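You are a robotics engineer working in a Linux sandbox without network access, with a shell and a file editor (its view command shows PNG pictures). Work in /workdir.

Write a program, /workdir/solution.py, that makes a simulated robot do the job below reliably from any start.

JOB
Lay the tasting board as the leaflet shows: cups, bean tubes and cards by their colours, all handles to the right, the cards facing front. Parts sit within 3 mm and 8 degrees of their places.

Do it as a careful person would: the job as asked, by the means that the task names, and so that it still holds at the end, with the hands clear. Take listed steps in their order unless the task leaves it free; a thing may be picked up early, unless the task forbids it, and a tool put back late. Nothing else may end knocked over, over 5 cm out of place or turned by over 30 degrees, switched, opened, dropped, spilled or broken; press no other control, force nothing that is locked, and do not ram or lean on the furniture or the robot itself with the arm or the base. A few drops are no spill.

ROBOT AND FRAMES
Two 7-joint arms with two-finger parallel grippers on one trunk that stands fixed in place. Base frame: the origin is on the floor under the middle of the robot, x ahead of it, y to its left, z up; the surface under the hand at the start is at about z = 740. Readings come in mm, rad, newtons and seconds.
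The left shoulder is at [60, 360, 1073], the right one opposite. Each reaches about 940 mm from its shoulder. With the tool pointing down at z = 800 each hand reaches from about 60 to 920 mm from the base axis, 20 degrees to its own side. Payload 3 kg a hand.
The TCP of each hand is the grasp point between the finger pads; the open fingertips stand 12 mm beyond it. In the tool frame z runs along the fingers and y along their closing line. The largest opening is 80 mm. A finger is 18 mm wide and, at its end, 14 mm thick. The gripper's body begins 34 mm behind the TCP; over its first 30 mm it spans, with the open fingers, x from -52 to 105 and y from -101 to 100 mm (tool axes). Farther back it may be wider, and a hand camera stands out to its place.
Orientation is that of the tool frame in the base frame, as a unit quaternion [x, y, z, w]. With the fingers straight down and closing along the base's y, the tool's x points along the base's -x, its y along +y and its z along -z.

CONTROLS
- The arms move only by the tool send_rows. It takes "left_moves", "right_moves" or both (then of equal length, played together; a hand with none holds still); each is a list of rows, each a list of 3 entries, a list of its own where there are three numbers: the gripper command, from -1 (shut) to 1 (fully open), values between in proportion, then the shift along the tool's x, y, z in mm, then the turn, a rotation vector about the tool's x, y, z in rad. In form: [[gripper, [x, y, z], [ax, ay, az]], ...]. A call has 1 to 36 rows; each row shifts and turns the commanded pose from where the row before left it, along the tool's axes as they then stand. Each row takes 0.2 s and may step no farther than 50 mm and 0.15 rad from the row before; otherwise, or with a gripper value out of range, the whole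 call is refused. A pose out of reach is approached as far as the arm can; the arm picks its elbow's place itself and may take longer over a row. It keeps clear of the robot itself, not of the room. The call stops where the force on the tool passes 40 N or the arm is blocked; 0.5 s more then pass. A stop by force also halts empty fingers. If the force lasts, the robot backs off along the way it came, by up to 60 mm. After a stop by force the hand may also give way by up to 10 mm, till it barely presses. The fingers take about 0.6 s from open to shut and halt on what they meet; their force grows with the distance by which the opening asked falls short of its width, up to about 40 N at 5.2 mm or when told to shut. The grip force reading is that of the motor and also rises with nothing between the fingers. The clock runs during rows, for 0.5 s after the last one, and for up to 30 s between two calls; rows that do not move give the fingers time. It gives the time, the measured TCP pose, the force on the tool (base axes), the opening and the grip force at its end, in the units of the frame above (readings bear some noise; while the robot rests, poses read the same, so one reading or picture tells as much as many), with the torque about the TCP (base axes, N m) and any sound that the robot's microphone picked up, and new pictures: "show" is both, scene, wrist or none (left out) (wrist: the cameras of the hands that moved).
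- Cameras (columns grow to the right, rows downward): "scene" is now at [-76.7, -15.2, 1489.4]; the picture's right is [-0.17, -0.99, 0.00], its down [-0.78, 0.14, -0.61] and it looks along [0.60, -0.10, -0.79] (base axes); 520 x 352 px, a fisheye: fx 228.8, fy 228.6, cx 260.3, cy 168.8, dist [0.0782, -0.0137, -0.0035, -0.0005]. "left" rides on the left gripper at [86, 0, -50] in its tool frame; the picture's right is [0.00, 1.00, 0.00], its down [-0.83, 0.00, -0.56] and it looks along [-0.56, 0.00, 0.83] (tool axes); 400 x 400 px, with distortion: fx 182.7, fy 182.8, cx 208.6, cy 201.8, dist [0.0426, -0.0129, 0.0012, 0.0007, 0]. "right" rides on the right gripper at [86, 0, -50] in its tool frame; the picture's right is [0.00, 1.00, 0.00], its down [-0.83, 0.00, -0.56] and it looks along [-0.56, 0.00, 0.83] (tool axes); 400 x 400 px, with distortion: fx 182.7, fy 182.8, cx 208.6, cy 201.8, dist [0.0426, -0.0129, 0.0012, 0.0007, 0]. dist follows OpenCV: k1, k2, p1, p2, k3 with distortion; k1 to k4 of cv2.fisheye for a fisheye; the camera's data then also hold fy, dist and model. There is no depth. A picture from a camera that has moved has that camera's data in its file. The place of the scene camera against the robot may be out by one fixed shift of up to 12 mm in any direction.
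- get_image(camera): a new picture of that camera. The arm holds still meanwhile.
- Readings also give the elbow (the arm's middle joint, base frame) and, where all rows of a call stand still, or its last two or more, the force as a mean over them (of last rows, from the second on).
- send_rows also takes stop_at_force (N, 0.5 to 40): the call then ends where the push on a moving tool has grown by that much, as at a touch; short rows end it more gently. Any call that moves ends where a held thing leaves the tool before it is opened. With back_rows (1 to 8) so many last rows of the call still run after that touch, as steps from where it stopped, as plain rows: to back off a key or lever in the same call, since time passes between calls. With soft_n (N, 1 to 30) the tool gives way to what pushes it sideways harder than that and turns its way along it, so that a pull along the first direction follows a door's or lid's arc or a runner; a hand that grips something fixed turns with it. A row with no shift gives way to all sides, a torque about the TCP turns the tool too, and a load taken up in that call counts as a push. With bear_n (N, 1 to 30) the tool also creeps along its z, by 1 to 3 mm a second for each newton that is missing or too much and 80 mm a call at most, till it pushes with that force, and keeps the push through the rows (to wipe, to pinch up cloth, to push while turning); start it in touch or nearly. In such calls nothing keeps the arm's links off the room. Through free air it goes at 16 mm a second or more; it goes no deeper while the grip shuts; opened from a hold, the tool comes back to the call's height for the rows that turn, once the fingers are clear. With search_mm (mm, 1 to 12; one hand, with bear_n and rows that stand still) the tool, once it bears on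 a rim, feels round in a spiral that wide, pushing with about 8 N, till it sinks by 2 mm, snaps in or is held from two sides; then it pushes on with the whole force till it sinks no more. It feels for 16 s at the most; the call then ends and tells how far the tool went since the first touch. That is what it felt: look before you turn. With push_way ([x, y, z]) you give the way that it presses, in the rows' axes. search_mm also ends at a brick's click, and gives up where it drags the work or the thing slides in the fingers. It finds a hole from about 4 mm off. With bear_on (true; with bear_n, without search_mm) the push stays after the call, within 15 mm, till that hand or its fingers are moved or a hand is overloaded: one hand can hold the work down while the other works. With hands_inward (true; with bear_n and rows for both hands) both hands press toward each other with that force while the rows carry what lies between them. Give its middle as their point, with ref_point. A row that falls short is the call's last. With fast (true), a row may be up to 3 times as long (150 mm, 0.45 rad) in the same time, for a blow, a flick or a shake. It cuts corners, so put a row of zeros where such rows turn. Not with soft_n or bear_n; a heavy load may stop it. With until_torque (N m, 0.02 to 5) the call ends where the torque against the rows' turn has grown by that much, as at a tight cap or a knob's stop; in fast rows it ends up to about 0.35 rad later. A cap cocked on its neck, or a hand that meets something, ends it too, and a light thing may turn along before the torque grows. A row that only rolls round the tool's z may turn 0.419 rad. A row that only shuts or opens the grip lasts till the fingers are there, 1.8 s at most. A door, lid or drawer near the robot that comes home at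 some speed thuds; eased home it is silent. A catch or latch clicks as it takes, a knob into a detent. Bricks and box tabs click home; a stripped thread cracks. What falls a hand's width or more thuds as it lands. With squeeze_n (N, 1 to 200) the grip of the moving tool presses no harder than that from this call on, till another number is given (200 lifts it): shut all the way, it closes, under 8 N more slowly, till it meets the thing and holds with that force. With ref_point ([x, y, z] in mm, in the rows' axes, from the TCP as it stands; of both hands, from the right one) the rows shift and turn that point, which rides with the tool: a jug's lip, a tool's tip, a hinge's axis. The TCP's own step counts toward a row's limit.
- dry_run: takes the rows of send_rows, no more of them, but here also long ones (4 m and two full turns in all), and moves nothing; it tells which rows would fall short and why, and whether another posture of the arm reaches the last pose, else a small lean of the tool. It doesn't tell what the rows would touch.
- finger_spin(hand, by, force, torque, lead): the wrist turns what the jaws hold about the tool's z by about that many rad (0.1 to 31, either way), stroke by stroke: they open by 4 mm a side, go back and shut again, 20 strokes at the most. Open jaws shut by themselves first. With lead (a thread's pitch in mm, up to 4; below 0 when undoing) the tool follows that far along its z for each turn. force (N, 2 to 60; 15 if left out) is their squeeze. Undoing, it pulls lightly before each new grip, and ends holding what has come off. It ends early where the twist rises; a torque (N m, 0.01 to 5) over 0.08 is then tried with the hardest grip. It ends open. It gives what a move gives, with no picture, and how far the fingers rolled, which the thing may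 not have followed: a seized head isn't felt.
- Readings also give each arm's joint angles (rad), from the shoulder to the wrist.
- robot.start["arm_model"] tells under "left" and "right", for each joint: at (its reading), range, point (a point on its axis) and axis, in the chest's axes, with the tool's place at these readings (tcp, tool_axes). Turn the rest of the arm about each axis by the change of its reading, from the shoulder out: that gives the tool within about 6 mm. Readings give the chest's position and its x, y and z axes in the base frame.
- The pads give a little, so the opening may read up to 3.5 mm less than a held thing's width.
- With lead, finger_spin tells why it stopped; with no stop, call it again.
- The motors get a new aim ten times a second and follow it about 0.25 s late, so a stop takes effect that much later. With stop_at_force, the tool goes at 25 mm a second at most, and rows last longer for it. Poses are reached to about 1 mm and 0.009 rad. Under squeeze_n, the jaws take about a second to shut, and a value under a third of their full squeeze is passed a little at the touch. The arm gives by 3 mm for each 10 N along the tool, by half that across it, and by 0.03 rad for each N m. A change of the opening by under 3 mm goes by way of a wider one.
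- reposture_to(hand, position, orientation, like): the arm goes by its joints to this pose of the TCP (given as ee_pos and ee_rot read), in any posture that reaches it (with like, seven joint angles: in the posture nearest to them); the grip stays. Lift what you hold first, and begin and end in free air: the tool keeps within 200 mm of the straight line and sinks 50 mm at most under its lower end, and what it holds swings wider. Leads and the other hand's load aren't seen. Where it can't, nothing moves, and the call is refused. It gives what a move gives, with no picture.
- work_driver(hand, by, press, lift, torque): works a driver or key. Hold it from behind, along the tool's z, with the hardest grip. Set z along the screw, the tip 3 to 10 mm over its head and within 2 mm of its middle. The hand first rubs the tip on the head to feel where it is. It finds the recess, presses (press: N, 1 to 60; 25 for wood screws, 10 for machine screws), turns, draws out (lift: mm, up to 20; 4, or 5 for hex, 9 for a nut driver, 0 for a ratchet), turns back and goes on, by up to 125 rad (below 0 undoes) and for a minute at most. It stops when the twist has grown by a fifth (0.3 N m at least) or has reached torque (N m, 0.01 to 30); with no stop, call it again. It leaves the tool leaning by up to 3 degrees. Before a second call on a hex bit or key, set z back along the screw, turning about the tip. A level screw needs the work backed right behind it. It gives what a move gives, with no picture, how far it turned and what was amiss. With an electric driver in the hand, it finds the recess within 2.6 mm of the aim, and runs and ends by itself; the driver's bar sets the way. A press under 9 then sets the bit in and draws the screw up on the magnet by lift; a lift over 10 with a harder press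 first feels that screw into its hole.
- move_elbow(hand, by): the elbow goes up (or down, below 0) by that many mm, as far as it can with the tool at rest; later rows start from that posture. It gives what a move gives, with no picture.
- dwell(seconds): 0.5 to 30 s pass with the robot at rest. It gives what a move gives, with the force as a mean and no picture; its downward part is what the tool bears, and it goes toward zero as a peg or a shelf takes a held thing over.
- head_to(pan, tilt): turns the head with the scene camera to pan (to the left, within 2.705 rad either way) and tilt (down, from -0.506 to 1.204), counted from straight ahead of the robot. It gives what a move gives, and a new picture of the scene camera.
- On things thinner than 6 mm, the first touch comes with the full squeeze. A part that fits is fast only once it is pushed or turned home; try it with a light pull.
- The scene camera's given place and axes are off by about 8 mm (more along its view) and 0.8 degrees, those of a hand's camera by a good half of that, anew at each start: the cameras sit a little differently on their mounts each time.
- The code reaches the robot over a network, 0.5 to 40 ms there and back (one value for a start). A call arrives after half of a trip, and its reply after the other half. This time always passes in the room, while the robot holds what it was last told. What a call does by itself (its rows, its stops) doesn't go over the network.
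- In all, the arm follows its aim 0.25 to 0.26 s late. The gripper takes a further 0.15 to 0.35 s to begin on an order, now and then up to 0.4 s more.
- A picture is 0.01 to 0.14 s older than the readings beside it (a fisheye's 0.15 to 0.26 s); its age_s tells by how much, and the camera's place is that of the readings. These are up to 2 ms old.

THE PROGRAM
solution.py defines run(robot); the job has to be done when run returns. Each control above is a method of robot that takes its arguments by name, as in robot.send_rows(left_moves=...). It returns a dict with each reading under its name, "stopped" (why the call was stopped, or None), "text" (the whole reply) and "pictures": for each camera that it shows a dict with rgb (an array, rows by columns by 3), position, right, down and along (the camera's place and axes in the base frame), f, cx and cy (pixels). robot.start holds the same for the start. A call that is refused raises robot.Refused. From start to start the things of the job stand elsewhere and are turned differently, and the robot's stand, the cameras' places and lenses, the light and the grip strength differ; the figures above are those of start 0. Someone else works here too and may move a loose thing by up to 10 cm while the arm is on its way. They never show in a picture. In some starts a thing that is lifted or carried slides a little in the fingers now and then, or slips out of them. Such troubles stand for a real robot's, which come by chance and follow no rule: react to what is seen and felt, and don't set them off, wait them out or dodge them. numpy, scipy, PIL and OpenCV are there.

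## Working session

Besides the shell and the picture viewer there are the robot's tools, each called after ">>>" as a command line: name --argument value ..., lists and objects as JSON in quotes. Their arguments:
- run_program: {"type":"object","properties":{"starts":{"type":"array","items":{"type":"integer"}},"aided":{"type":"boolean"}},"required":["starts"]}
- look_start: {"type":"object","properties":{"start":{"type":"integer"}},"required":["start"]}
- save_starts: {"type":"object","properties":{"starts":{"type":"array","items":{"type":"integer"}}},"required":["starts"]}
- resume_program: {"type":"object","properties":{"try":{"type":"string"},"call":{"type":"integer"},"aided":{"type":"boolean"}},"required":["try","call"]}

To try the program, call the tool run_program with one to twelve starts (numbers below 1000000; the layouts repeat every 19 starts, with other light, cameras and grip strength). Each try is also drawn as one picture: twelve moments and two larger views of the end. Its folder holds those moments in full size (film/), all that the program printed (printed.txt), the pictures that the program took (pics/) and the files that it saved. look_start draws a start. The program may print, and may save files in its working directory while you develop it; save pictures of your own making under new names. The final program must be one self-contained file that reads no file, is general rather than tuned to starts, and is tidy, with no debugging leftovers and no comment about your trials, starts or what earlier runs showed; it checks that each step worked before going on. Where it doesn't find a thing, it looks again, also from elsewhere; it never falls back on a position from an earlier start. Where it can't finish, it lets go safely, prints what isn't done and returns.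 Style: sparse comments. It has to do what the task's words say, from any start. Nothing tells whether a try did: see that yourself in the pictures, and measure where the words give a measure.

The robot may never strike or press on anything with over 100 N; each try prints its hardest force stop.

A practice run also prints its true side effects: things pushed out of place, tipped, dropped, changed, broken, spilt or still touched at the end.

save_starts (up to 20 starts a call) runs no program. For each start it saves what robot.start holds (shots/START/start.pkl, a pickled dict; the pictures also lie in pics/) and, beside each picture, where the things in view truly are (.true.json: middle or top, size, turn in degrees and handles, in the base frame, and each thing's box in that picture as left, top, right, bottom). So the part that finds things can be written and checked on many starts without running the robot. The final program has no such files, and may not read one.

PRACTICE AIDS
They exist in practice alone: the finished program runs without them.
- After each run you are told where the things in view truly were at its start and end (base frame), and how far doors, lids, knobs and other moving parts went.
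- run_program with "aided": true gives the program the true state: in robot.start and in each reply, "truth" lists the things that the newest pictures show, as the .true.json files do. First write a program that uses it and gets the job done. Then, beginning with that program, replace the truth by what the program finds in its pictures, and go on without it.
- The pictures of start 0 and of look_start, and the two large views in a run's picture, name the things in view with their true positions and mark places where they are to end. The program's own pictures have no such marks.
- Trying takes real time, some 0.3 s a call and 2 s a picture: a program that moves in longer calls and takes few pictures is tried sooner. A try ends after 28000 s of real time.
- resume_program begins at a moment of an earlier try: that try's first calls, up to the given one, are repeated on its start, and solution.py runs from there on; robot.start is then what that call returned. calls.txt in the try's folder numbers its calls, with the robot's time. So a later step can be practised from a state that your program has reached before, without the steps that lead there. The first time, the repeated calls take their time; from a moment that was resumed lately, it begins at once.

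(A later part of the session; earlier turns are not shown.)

View /workdir/v/all0.png

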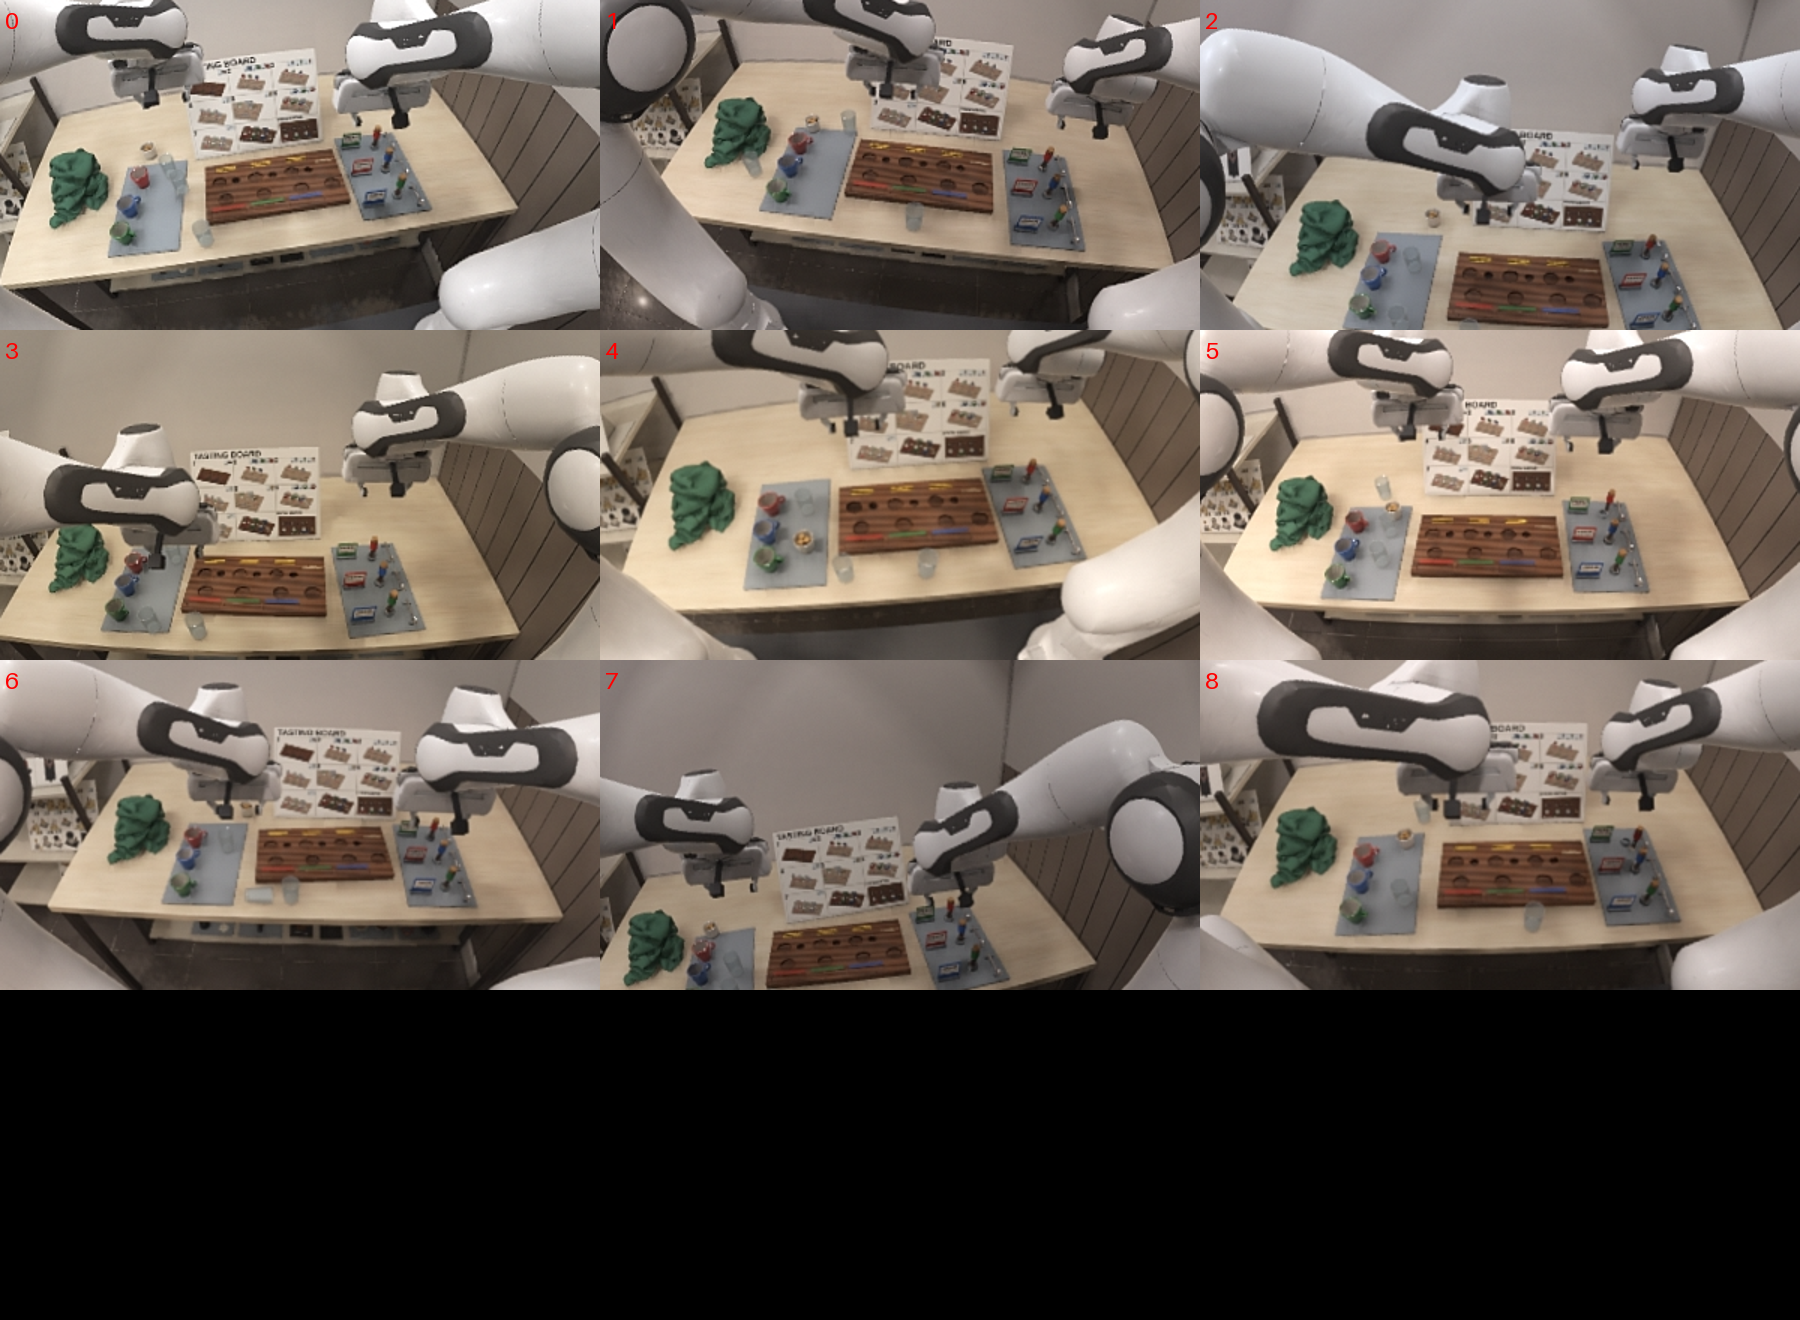

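View /workdir/v/all1.png

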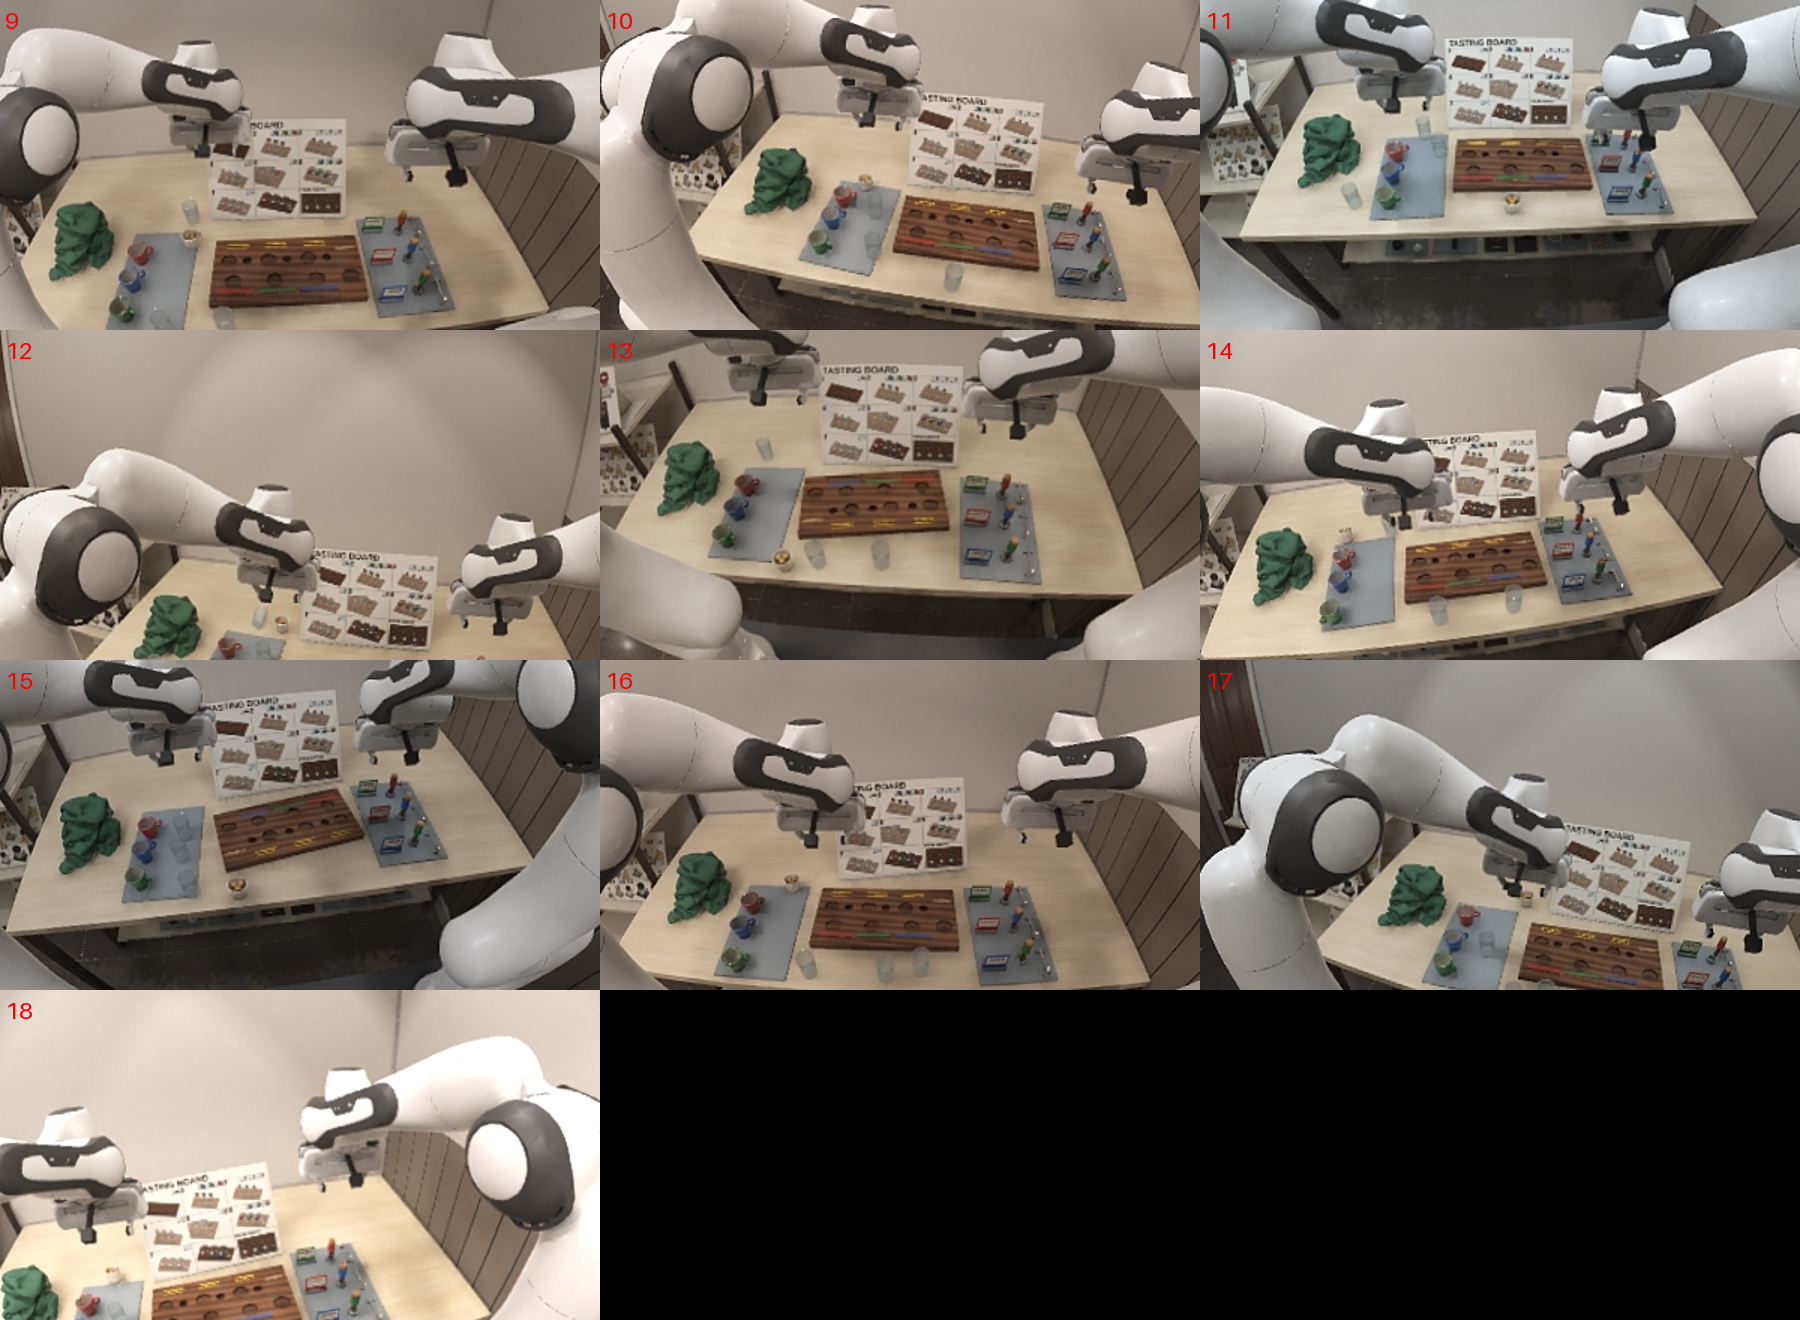

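>>> look_start --start 13

```text
clock: 0.0
left_ee_pos: [543.3, 305.1, 1077.4]
left_ee_rot: [0.0, 1.0, 0.0, 0.0]
left_force: [0.1, 0.6, 0.9]
left_moment: [-0.03, 0.03, -0.01]
left_width: 79.9
left_finger_force: 0.1
left_joint angles: [0.026, -0.187, 0.084, 2.264, 0.017, 1.063, 0.101]
left_elbow: [80.0, 350.9, 1399.7]
right_ee_pos: [541.1, -187.3, 1017.2]
right_ee_rot: [0.0, 1.0, 0.0, 0.0]
right_force: [-0.1, 0.7, 0.0]
right_moment: [-0.02, 0.01, -0.01]
right_width: 80.0
right_finger_force: 0.0
right_joint angles: [0.265, -0.045, 0.079, 2.271, 0.005, 0.916, 0.34]
right_elbow: [125.5, -337.7, 1390.6]
chest position: [0.1, 0.1, 1072.9]
chest axes: [[1.0, 0.0004, 0.0], [-0.0004, 1.0, 0.0], [0.0, 0.0, 1.0]]
head pan, tilt: [0.061, 0.967]
pictures: runs/003_start13/pics/000_scene.png, runs/003_start13/pics/000_right.png, runs/003_start13/pics/000_left.png
```

```bash
cd /workdir; ls runs runs/*; cat > solution.py <<'EOF'
def run(robot):
    print([m for m in dir(robot) if not m.startswith('_')])
    r = robot.dwell(seconds=0.5)
    print(r.keys())
    print(r['text'])
    print(r.get('truth'))
    print(robot.start.get('truth'))
EOF
```

```text
runs:
002_start1
003_start13

runs/002_start1:
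pics

runs/003_start13:
pics
```

>>> run_program --starts '[13]' --aided true

```text
start 13: the program ran to its end; ended at 1 s after 1 calls; force stops 0; side effects: none; picture: runs/004_start13/film.png
truly, at the start (base frame, mm): tasting board middle [530.0, 118.0, 752.0], turned 98.0 degrees; red origin card middle [475.0, -164.0, 779.0], turned -93.0 degrees; red bean tube middle [581.0, -248.0, 791.0], turned -93.0 degrees; small water glass middle [334.0, 236.0, 776.0], turned -109.0 degrees; red tasting cup middle [560.0, 494.0, 774.0], turned -70.0 degrees; tasting spoon middle [356.0, -297.0, 759.0], turned -3.0 degrees; green origin card middle [595.0, -169.0, 779.0], turned -93.0 degrees; green bean tube middle [371.0, -238.0, 791.0], turned -93.0 degrees; small water glass middle [719.0, 493.0, 776.0], turned -139.0 degrees; green tasting cup middle [371.0, 494.0, 774.0], turned -105.0 degrees; tasting spoon middle [474.0, -302.0, 759.0], turned -3.0 degrees; blue origin card middle [355.0, -159.0, 779.0], turned -93.0 degrees; blue bean tube middle [476.0, -243.0, 791.0], turned -93.0 degrees; small water glass middle [343.0, 76.0, 776.0], turned 118.0 degrees; blue tasting cup middle [470.0, 495.0, 774.0], turned -55.0 degrees; tasting spoon middle [591.0, -307.0, 759.0], turned -3.0 degrees
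truly, at the end (base frame, mm): tasting board middle [530.0, 118.0, 752.0], turned 98.0 degrees; red origin card middle [475.0, -164.0, 779.0], turned -93.0 degrees; red bean tube middle [581.0, -248.0, 791.0], turned -93.0 degrees; small water glass middle [334.0, 236.0, 776.0], turned -109.0 degrees; red tasting cup middle [560.0, 494.0, 774.0], turned -70.0 degrees; tasting spoon middle [356.0, -297.0, 759.0], turned -3.0 degrees; green origin card middle [595.0, -169.0, 779.0], turned -93.0 degrees; green bean tube middle [371.0, -238.0, 791.0], turned -93.0 degrees; small water glass middle [719.0, 493.0, 776.0], turned -139.0 degrees; green tasting cup middle [371.0, 494.0, 774.0], turned -105.0 degrees; tasting spoon middle [474.0, -302.0, 759.0], turned -3.0 degrees; blue origin card middle [355.0, -159.0, 779.0], turned -93.0 degrees; blue bean tube middle [476.0, -243.0, 791.0], turned -93.0 degrees; small water glass middle [343.0, 76.0, 776.0], turned 118.0 degrees; blue tasting cup middle [470.0, 495.0, 774.0], turned -55.0 degrees; tasting spoon middle [591.0, -307.0, 759.0], turned -3.0 degrees
, 'foot_top_z': [748.0, 800.0]}, {'name': 'tasting spoon', 'centre': [591.0, -307.0, 759.0], 'size': [92.0, 17.0, 6.0], 'yaw': -3.0, 'tilt': 0, 'foot_top_z': [756.0, 761.0]}]
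[{'name': 'tasting board', 'centre': [530.0, 118.0, 752.0], 'size': [400.0, 210.0, 24.0], 'yaw': 98.0, 'tilt': 0, 'foot_top_z': [740.0, 764.0]}, {'name': 'red origin card', 'centre': [475.0, -164.0, 779.0], 'size': [60.0, 2.0, 62.0], 'yaw': -93.0, 'tilt': 0, 'foot_top_z': [748.0, 810.0]}, {'name': 'red bean tube', 'centre': [581.0, -248.0, 791.0], 'size': [22.0, 22.0, 86.0], 'yaw': -93.0, 'tilt': 0, 'foot_top_z': [748.0, 834.0]}, {'name': 'small water glass', 'centre': [334.0, 236.0, 776.0], 'size': [47.0, 46.0, 72.0], 'yaw': -109.0, 'tilt': 0, 'foot_top_z': [740.0, 812.0]}, {'name': 'red tasting cup', 'centre': [560.0, 494.0, 774.0], 'size': [74.0, 55.0, 52.0], 'yaw': -70.0, 'tilt': 0, 'foot_top_z': [748.0, 800.0]}, {'name': 'tasting spoon', 'centre': [356.0, -297.0, 759.0], 'size': [92.0, 17.0, 6.0], 'yaw': -3.0, 'tilt': 0, 'foot_top_z': [756.0, 761.0]}, {'name': 'green origin card', 'centre': [595.0, -169.0, 779.0], 'size': [60.0, 2.0, 62.0], 'yaw': -93.0, 'tilt': 0, 'foot_top_z': [748.0, 810.0]}, {'name': 'green bean tube', 'centre': [371.0, -238.0, 791.0], 'size': [22.0, 22.0, 86.0], 'yaw': -93.0, 'tilt': 0, 'foot_top_z': [748.0, 834.0]}, {'name': 'small water glass', 'centre': [719.0, 493.0, 776.0], 'size': [47.0, 46.0, 72.0], 'yaw': -139.0, 'tilt': 0, 'foot_top_z': [740.0, 812.0]}, {'name': 'green tasting cup', 'centre': [371.0, 494.0, 774.0], 'size': [74.0, 55.0, 52.0], 'yaw': -105.0, 'tilt': 0, 'foot_top_z': [748.0, 800.0]}, {'name': 'tasting spoon', 'centre': [474.0, -302.0, 759.0], 'size': [92.0, 17.0, 6.0], 'yaw': -3.0, 'tilt': 0, 'foot_top_z': [756.0, 761.0]}, {'name': 'blue origin card', 'centre': [355.0, -159.0, 779.0], 'size': [60.0, 2.0, 62.0], 'yaw': -93.0, 'tilt': 0, 'foot_top_z': [748.0, 810.0]}, {'name': 'blue bean tube', 'centre': [476.0, -243.0, 791.0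], 'size': [22.0, 22.0, 86.0], 'yaw': -93.0, 'tilt': 0, 'foot_top_z': [748.0, 834.0]}, {'name': 'small water glass', 'centre': [343.0, 76.0, 776.0], 'size': [47.0, 46.0, 72.0], 'yaw': 118.0, 'tilt': 0, 'foot_top_z': [740.0, 812.0]}, {'name': 'blue tasting cup', 'centre': [470.0, 495.0, 774.0], 'size': [74.0, 55.0, 52.0], 'yaw': -55.0, 'tilt': 0, 'foot_top_z': [748.0, 800.0]}, {'name': 'tasting spoon', 'centre': [591.0, -307.0, 759.0], 'size': [92.0, 17.0, 6.0], 'yaw': -3.0, 'tilt': 0, 'foot_top_z': [756.0, 761.0]}]
```

View /workdir/runs/004_start13/film.png

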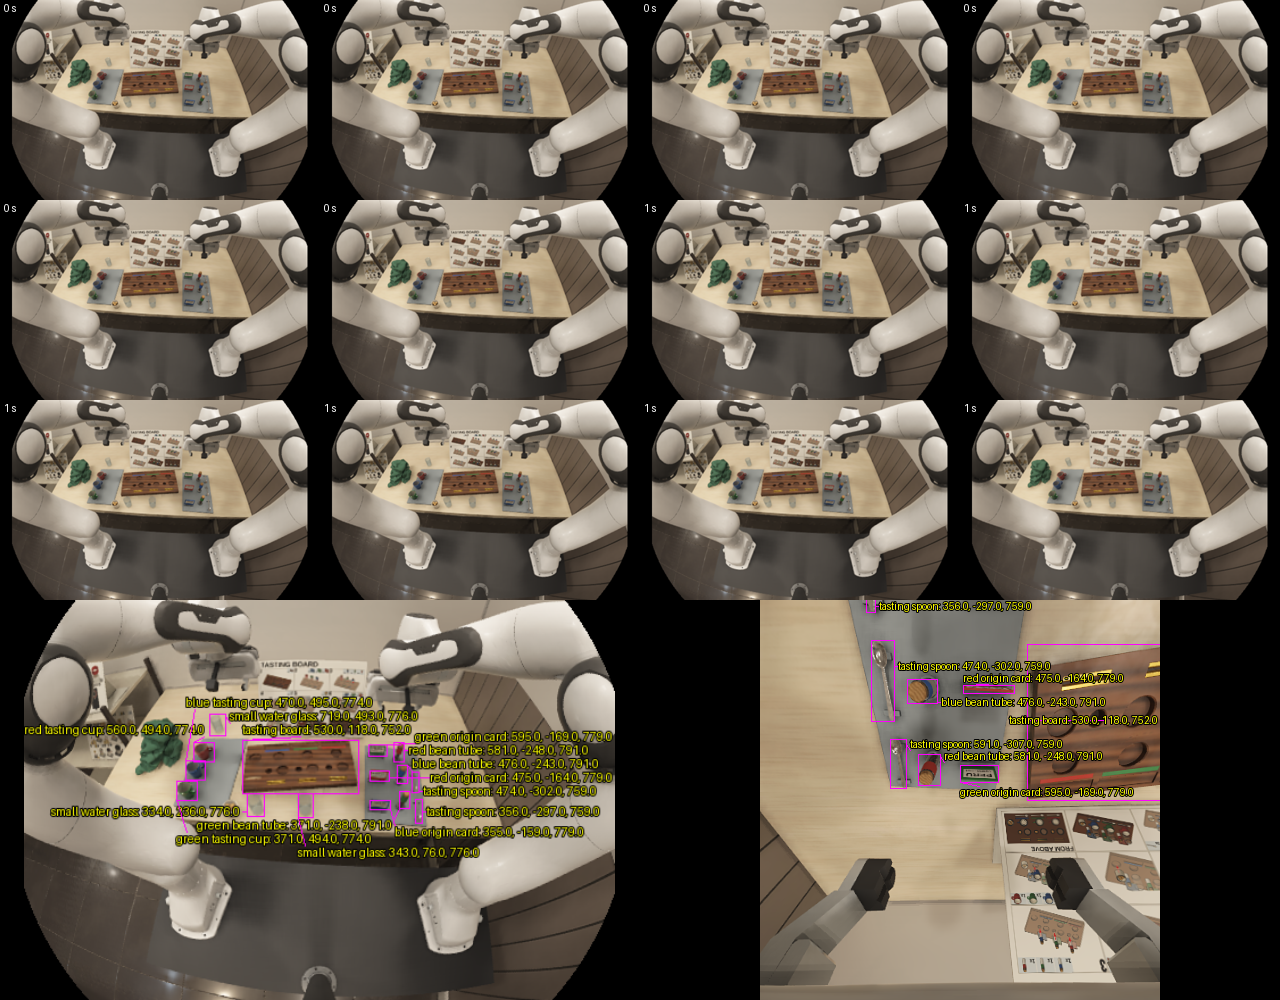

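```bash
cd /workdir; ls -R runs/004_start13; cut -c1-300 runs/004_start13/printed.txt | head -8; cat runs/004_start13/calls.txt
```

```text
runs/004_start13:
calls.txt
film
film.png
pics
printed.txt
solution.py

runs/004_start13/film:
00_0s.png
01_0s.png
02_0s.png
03_0s.png
04_0s.png
05_0s.png
06_1s.png
07_1s.png
08_1s.png
09_1s.png
10_1s.png
11_1s.png

runs/004_start13/pics:
000_left.json
000_left.png
000_right.json
000_right.png
000_scene.json
000_scene.png
['Refused', 'start']
dict_keys(['stopped', 'text', 'clock', 'left_ee_pos', 'left_ee_rot', 'left_force', 'left_mean force', 'left_moment', 'left_width', 'left_finger_force', 'left_joint angles', 'left_elbow', 'right_ee_pos', 'right_ee_rot', 'right_force', 'right_mean force', 'right_moment', 'right_width', 'right_finger_f
clock: 1.1
left_ee_pos: [543.4, 304.9, 1077.4]
left_ee_rot: [-0.001, 1.0, 0.0, 0.0]
left_force: [-0.4, 0.2, 0.4]
left_mean force: [0.25, -0.06, -0.07]
left_moment: [0.01, 0.04, -0.02]
1 1.1 s dwell
```

```bash
cd /workdir; mkdir -p exp; cat > exp/base.py <<'EOF'
import numpy as np, pickle
from scipy.spatial.transform import Rotation as Rot
DOWN = np.diag([-1., 1., -1.])
def rz(a): return Rot.from_euler('z', a, degrees=True).as_matrix()
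def ry(a): return Rot.from_euler('y', a, degrees=True).as_matrix()
def rx(a): return Rot.from_euler('x', a, degrees=True).as_matrix()
def ori(yaw=0, pitch=0, roll=0): return rz(yaw) @ ry(-pitch) @ rx(roll) @ DOWN
LOG = []
class Arm:
    def __init__(s, robot, name):
        s.robot, s.name, s.r, s.g = robot, name, robot.start, 1.0
    def pose(s):
        return np.array(s.r[s.name+'_ee_pos']), Rot.from_quat(s.r[s.name+'_ee_rot']).as_matrix()
    def go(s, p, R=None, g=None, step=40, rstep=0.14, hold=0, **kw):
        p0, R0 = s.pose()
        if R is None: R = R0
        if g is not None: s.g = g
        p = np.array(p, float)
        w = Rot.from_matrix(R0.T @ R).as_rotvec()
        n = int(max(1, np.ceil(np.linalg.norm(p-p0)/step), np.ceil(np.linalg.norm(w)/rstep)))
        rows = []
        for i in range(n):
            Ri = R0 @ Rot.from_rotvec(w*i/n).as_matrix()
            rows.append([s.g, (Ri.T @ (p-p0)/n).tolist(), (w/n).tolist()])
        rows += [[s.g, [0,0,0], [0,0,0]]]*hold
        for i in range(0, len(rows), 36):
            s.r = s.robot.send_rows(**{s.name+'_moves': rows[i:i+36]}, **kw)
            if s.r['stopped']: print('STOP', s.r['stopped']); break
        q, Q = s.pose()
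        print(s.name, 'go', p.round(1), 'err', (q-p).round(2), np.degrees(Rot.from_matrix(Q@R.T).as_rotvec()).round(2), 'F', s.r[s.name+'_force'], 'w', s.r[s.name+'_width'], 't', s.r['clock'])
        return s.r
    def snap(s, tag=''):
        r = s.robot.get_image(camera=s.name)
        LOG.append((tag, s.name, r))
        return r
    def look(s, cam, R, tag='', g=None):
        s.go(np.array(cam) - R @ [86, 0, -50], R, g=g, hold=1)
        return s.snap(tag)
def save(): pickle.dump(LOG, open('log.pkl', 'wb'))
EOF
cat exp/base.py > solution.py; cat >> solution.py <<'EOF'
def run(robot):
    L, R = Arm(robot, 'left'), Arm(robot, 'right')
    R.go([450, -450, 1050], ori())
    r = L.look([600, 60, 1000], ori(0, 25), 'leaf')
    print(r.keys()); print(r['text'])
    for z, x in ((1010, 720), (930, 690), (860, 660)):
        for y in (110, -25, -160):
            L.look([x-10, y, z+30], ori(0, 22), 'leaf')
    L.go([560, 0, 1000], ori())
    for y in (80, -50, -170):
        L.look([560, y, 960], ori(0, -25), 'board')
    L.look([600, 60, 880], ori(0, 0), 'rail')
    L.go([560, 0, 1000], ori())
    L.go([560, 300, 1000], ori())
    for x in (420, 540, 660):
        R.look([x-40, -390, 950], ori(0, -10), 'mat')
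    R.go([480, -390, 1000], ori())
    save()
EOF
```

```text
(no output)
```

>>> run_program --starts '[0]' --aided true

```text
start 0: the program ran to its end; ended at 41 s after 39 calls; force stops 0; side effects: none; picture: runs/005_start0/film.png
truly, at the start (base frame, mm): tasting board middle [592.0, -52.0, 752.0], turned -89.0 degrees; red origin card middle [590.0, -316.0, 779.0], turned -90.0 degrees; red bean tube middle [700.0, -395.0, 791.0], turned -90.0 degrees; small water glass middle [622.0, 220.0, 784.0], turned 174.0 degrees; red tasting cup middle [683.0, 354.0, 774.0], turned 35.0 degrees; tasting spoon middle [477.0, -454.0, 759.0], turned 0.0 degrees; green origin card middle [710.0, -316.0, 779.0], turned -90.0 degrees; green bean tube middle [490.0, -395.0, 791.0], turned -90.0 degrees; small water glass middle [698.0, 260.0, 784.0], turned -35.0 degrees; green tasting cup middle [471.0, 371.0, 774.0], turned -108.0 degrees; tasting spoon middle [595.0, -454.0, 759.0], turned 0.0 degrees; blue origin card middle [470.0, -316.0, 779.0], turned -90.0 degrees; blue bean tube middle [595.0, -395.0, 791.0], turned -90.0 degrees; small water glass middle [436.0, 152.0, 776.0], turned -162.0 degrees; blue tasting cup middle [570.0, 368.0, 774.0], turned -58.0 degrees; tasting spoon middle [713.0, -454.0, 759.0], turned 0.0 degrees
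truly, at the end (base frame, mm): tasting board middle [592.0, -52.0, 752.0], turned -89.0 degrees; red origin card middle [590.0, -316.0, 779.0], turned -90.0 degrees; red bean tube middle [700.0, -395.0, 791.0], turned -90.0 degrees; small water glass middle [622.0, 220.0, 784.0], turned 174.0 degrees; red tasting cup middle [683.0, 354.0, 774.0], turned 35.0 degrees; tasting spoon middle [477.0, -454.0, 759.0], turned 0.0 degrees; green origin card middle [710.0, -316.0, 779.0], turned -90.0 degrees; green bean tube middle [490.0, -395.0, 791.0], turned -90.0 degrees; small water glass middle [698.0, 260.0, 784.0], turned -35.0 degrees; green tasting cup middle [471.0, 371.0, 774.0], turned -108.0 degrees; tasting spoon middle [595.0, -454.0, 759.0], turned 0.0 degrees; blue origin card middle [470.0, -316.0, 779.0], turned -90.0 degrees; blue bean tube middle [595.0, -395.0, 791.0], turned -90.0 degrees; small water glass middle [436.0, 152.0, 776.0], turned -162.0 degrees; blue tasting cup middle [570.0, 368.0, 774.0], turned -58.0 degrees; tasting spoon middle [713.0, -454.0, 759.0], turned 0.0 degrees
right go [ 450. -450. 1050.] err [ 0.  -0.8 -0.2] [0.23 0.   0.11] F [-0.2, -0.4, 0.1] w 80.2 t 1.9
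left go [699.1  60.  991. ] err [-0.27 -0.9   0.37] [-0.22 -0.07 -0.05] F [0.4, 0.6, -0.4] w 80.3 t 3.7
dict_keys(['stopped', 'text', 'taken', 'truth', 'pictures'])
taken
left go [ 808.5  110.  1025.9] err [ 0.43  0.6  -0.96] [0.18 0.21 0.27] F [0.1, 0.4, -0.1] w 80.3 t 5.3
left go [ 808.5  -25.  1025.9] err [-1.07 -0.7   0.14] [ 0.04 -0.26 -0.23] F [1.1, 0.1, 0.9] w 80.3 t 7.0
left go [ 808.5 -160.  1025.9] err [-7.70e-01  9.59e+01  4.00e-02] [ 0.04  0.1  -0.22] F [-0.3, 0.1, -0.7] w 80.3 t 8.1
left go [778.5 110.  945.9] err [-0.97  0.6   0.64] [-0.16 -0.15  0.2 ] F [-0.4, -1.0, 0.5] w 80.3 t 10.5
left go [778.5 -25.  945.9] err [-1.07 -0.4  -1.86] [ 0.04  0.1  -0.22] F [0.9, -0.1, -0.4] w 80.3 t 12.0
left go [ 778.5 -160.   945.9] err [ 0.33 38.4  -0.46] [-0.13  0.1   0.09] F [-0.3, -0.9, -0.7] w 80.3 t 13.4
left go [748.5 110.  875.9] err [1.33 0.3  1.64] [ 0.36 -0.26 -0.05] F [0.8, -0.4, -0.8] w 80.3 t 15.7
left go [748.5 -25.  875.9] err [-0.77 -0.2   0.34] [-0.02 -0.01  0.11] F [-0.5, 0.5, 0.1] w 80.3 t 17.4
left go [ 748.5 -160.   875.9] err [-0.47  0.9   1.74] [-0.02 -0.01  0.11] F [0.4, 0.2, 0.2] w 80.3 t 19.1
left go [ 560.    0. 1000.] err [ 1.4  0.2 -2.7] [ 0.    0.11 -0.23] F [-0.8, 0.0, -0.3] w 80.3 t 22.1
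left go [616.8  80.  878.3] err [ 0.79 -0.4   1.36] [-0.05  0.07 -0.22] F [0.1, 0.4, -0.4] w 80.3 t 24.4
left go [616.8 -50.  878.3] err [-1.71  0.2  -0.84] [0.05 0.07 0.22] F [0.0, -0.8, 0.5] w 80.3 t 26.1
left go [ 616.8 -170.   878.3] err [-0.61 51.6   0.86] [-0.14 -0.04 -0.09] F [-0.2, -0.2, -0.3] w 80.3 t 27.5
left go [686.  60. 830.] err [-0.4  0.3  0.1] [0.   0.   0.11] F [-0.3, 0.1, 0.5] w 80.3 t 29.7
left go [ 560.    0. 1000.] err [ 0.  -0.2 -1. ] [ 0.11 -0.11  0.23] F [-0.4, 0.7, -0.5] w 80.3 t 31.4
left go [ 560.  300. 1000.] err [ 1.1 -0.7 -0.6] [-0.34  0.   -0.23] F [-0.6, -0.1, 0.3] w 80.3 t 33.6
right go [ 456.  -390.   885.8] err [-0.71  0.   -0.23] [-0.25 -0.13 -0.21] F [-0.4, 0.7, 0.1] w 80.2 t 35.3
right go [ 576.  -390.   885.8] err [0.59 0.5  0.17] [-0.24  0.21 -0.09] F [0.7, -0.3, 0.8] w 80.2 t 36.9
right go [ 696.  -390.   885.8] err [-0.31 -0.3  -0.43] [0.27 0.1  0.44] F [-0.2, -0.6, -0.1] w 80.2 t 38.2
right go [ 480. -390. 1000.] err [ 1.8  1.7 -0.4] [ 0.    0.   -0.11] F [0.2, 0.6, -0.5] w 80.2 t 41.0
```

```bash
cd /workdir; ls runs/005_start0 runs/005_start0/pics | head -60; cat > mont.py <<'EOF'
import sys
from PIL import Image, ImageDraw
def mont(files,out,cols=3,scale=1.5,rot=True):
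    ims=[Image.open(f).convert('RGB') for f in files]
    w=int(ims[0].width*scale);h=int(ims[0].height*scale)
    W=Image.new('RGB',(cols*w,((len(ims)+cols-1)//cols)*h))
    for k,(f,im) in enumerate(zip(files,ims)):
        if rot and 'scene' not in f and 'film' not in f: im=im.rotate(180)
        im=im.resize((w,h),Image.BICUBIC)
        ImageDraw.Draw(im).text((4,4),f.split('/')[-1][:-4],fill=(255,255,0),font_size=14)
        W.paste(im,((k%cols)*w,(k//cols)*h))
    W.save(out)
if __name__=='__main__':
    mont(sys.argv[4:],sys.argv[1],int(sys.argv[2]),float(sys.argv[3]))
EOF
python3 mont.py v/a.png 3 1.5 $(ls runs/005_start0/pics/*left.png | sed -n 3,11p)
```

```text
runs/005_start0:
calls.txt
film
film.png
log.pkl
pics
printed.txt
solution.py

runs/005_start0/pics:
000_left.json
000_left.png
000_right.json
000_right.png
000_scene.json
000_scene.png
003_left.json
003_left.png
006_left.json
006_left.png
008_left.json
008_left.png
010_left.json
010_left.png
013_left.json
013_left.png
015_left.json
015_left.png
017_left.json
017_left.png
020_left.json
020_left.png
022_left.json
022_left.png
024_left.json
024_left.png
028_left.json
028_left.png
030_left.json
030_left.png
033_left.json
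033_left.png
035_left.json
035_left.png
040_right.json
040_right.png
042_right.json
042_right.png
044_right.json
044_right.png
```

View /workdir/v/a.png

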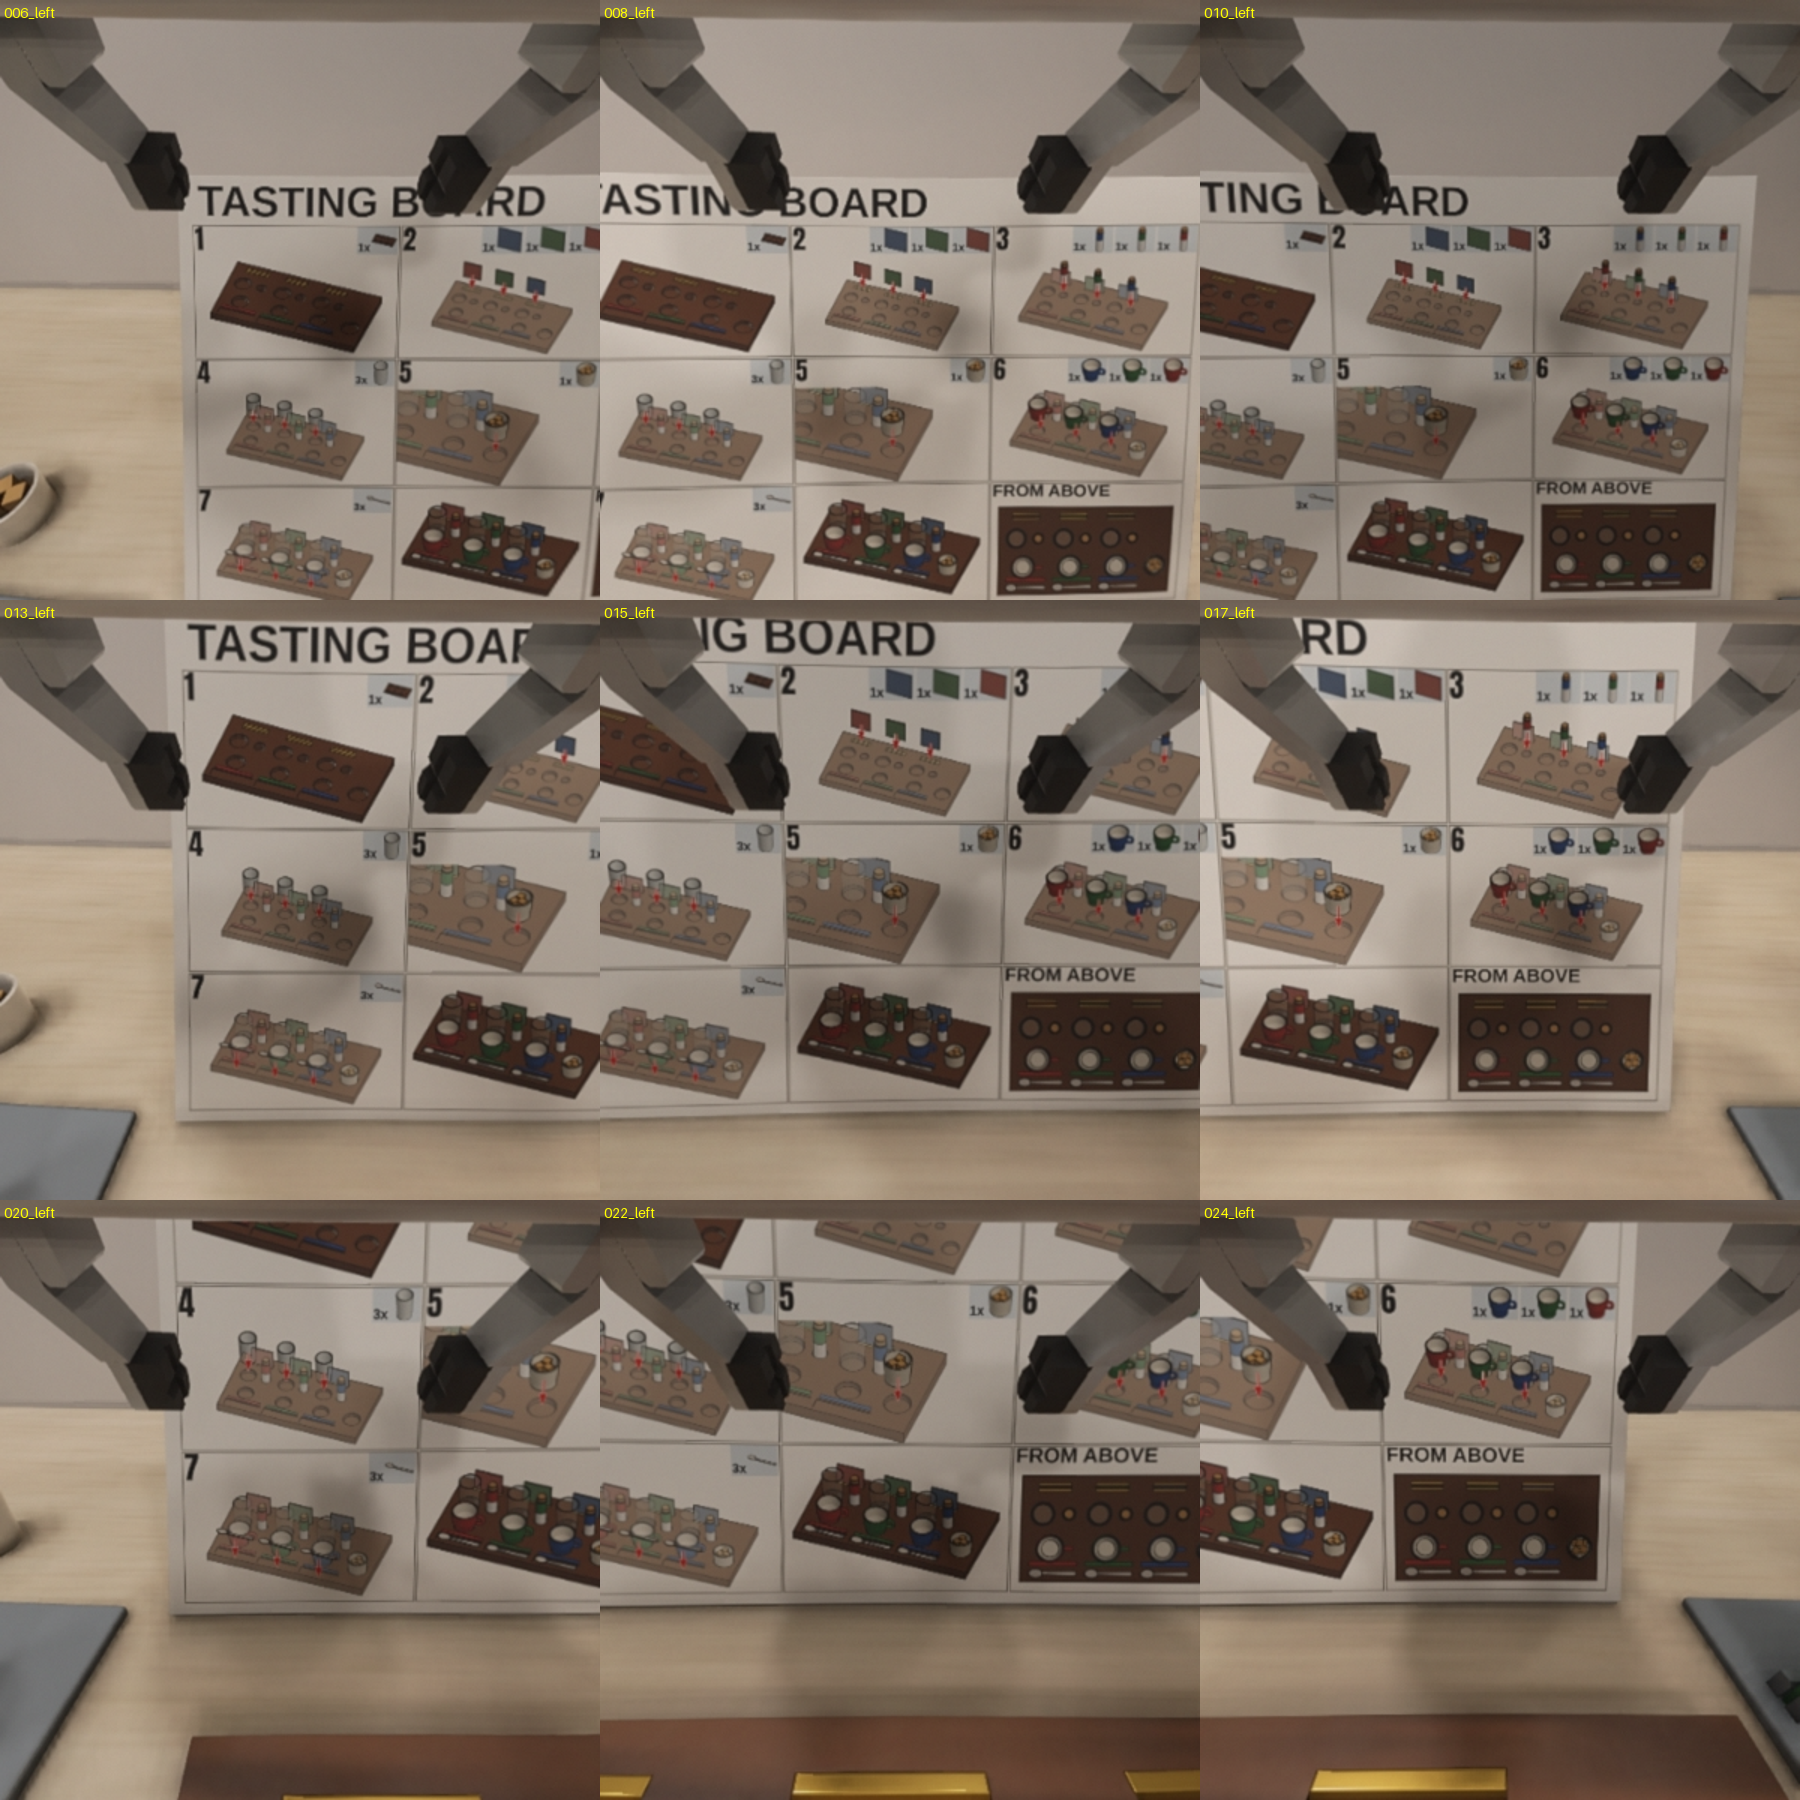

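```bash
cd /workdir; cat runs/005_start0/calls.txt | head -14; cd runs/005_start0/pics; python3 ../../../mont.py ../../../v/a.png 3 1.6 028_left.png 030_left.png 033_left.png 035_left.png 042_right.png 044_right.png; python3 -c "
from PIL import Image
Image.open('024_left.png').rotate(180).crop((110,150,290,270)).resize((1260,840),Image.BICUBIC).save('/workdir/v/b.png')"
```

```text
1 1.9 s send_rows
2 3.7 s send_rows
3 3.7 s get_image
4 5.3 s send_rows
5 5.3 s get_image
6 7.0 s send_rows
7 7.0 s get_image
8 8.1 s send_rows
9 8.1 s get_image
10 10.5 s send_rows
11 10.5 s get_image
12 12.0 s send_rows
13 12.0 s get_image
14 13.4 s send_rows
```

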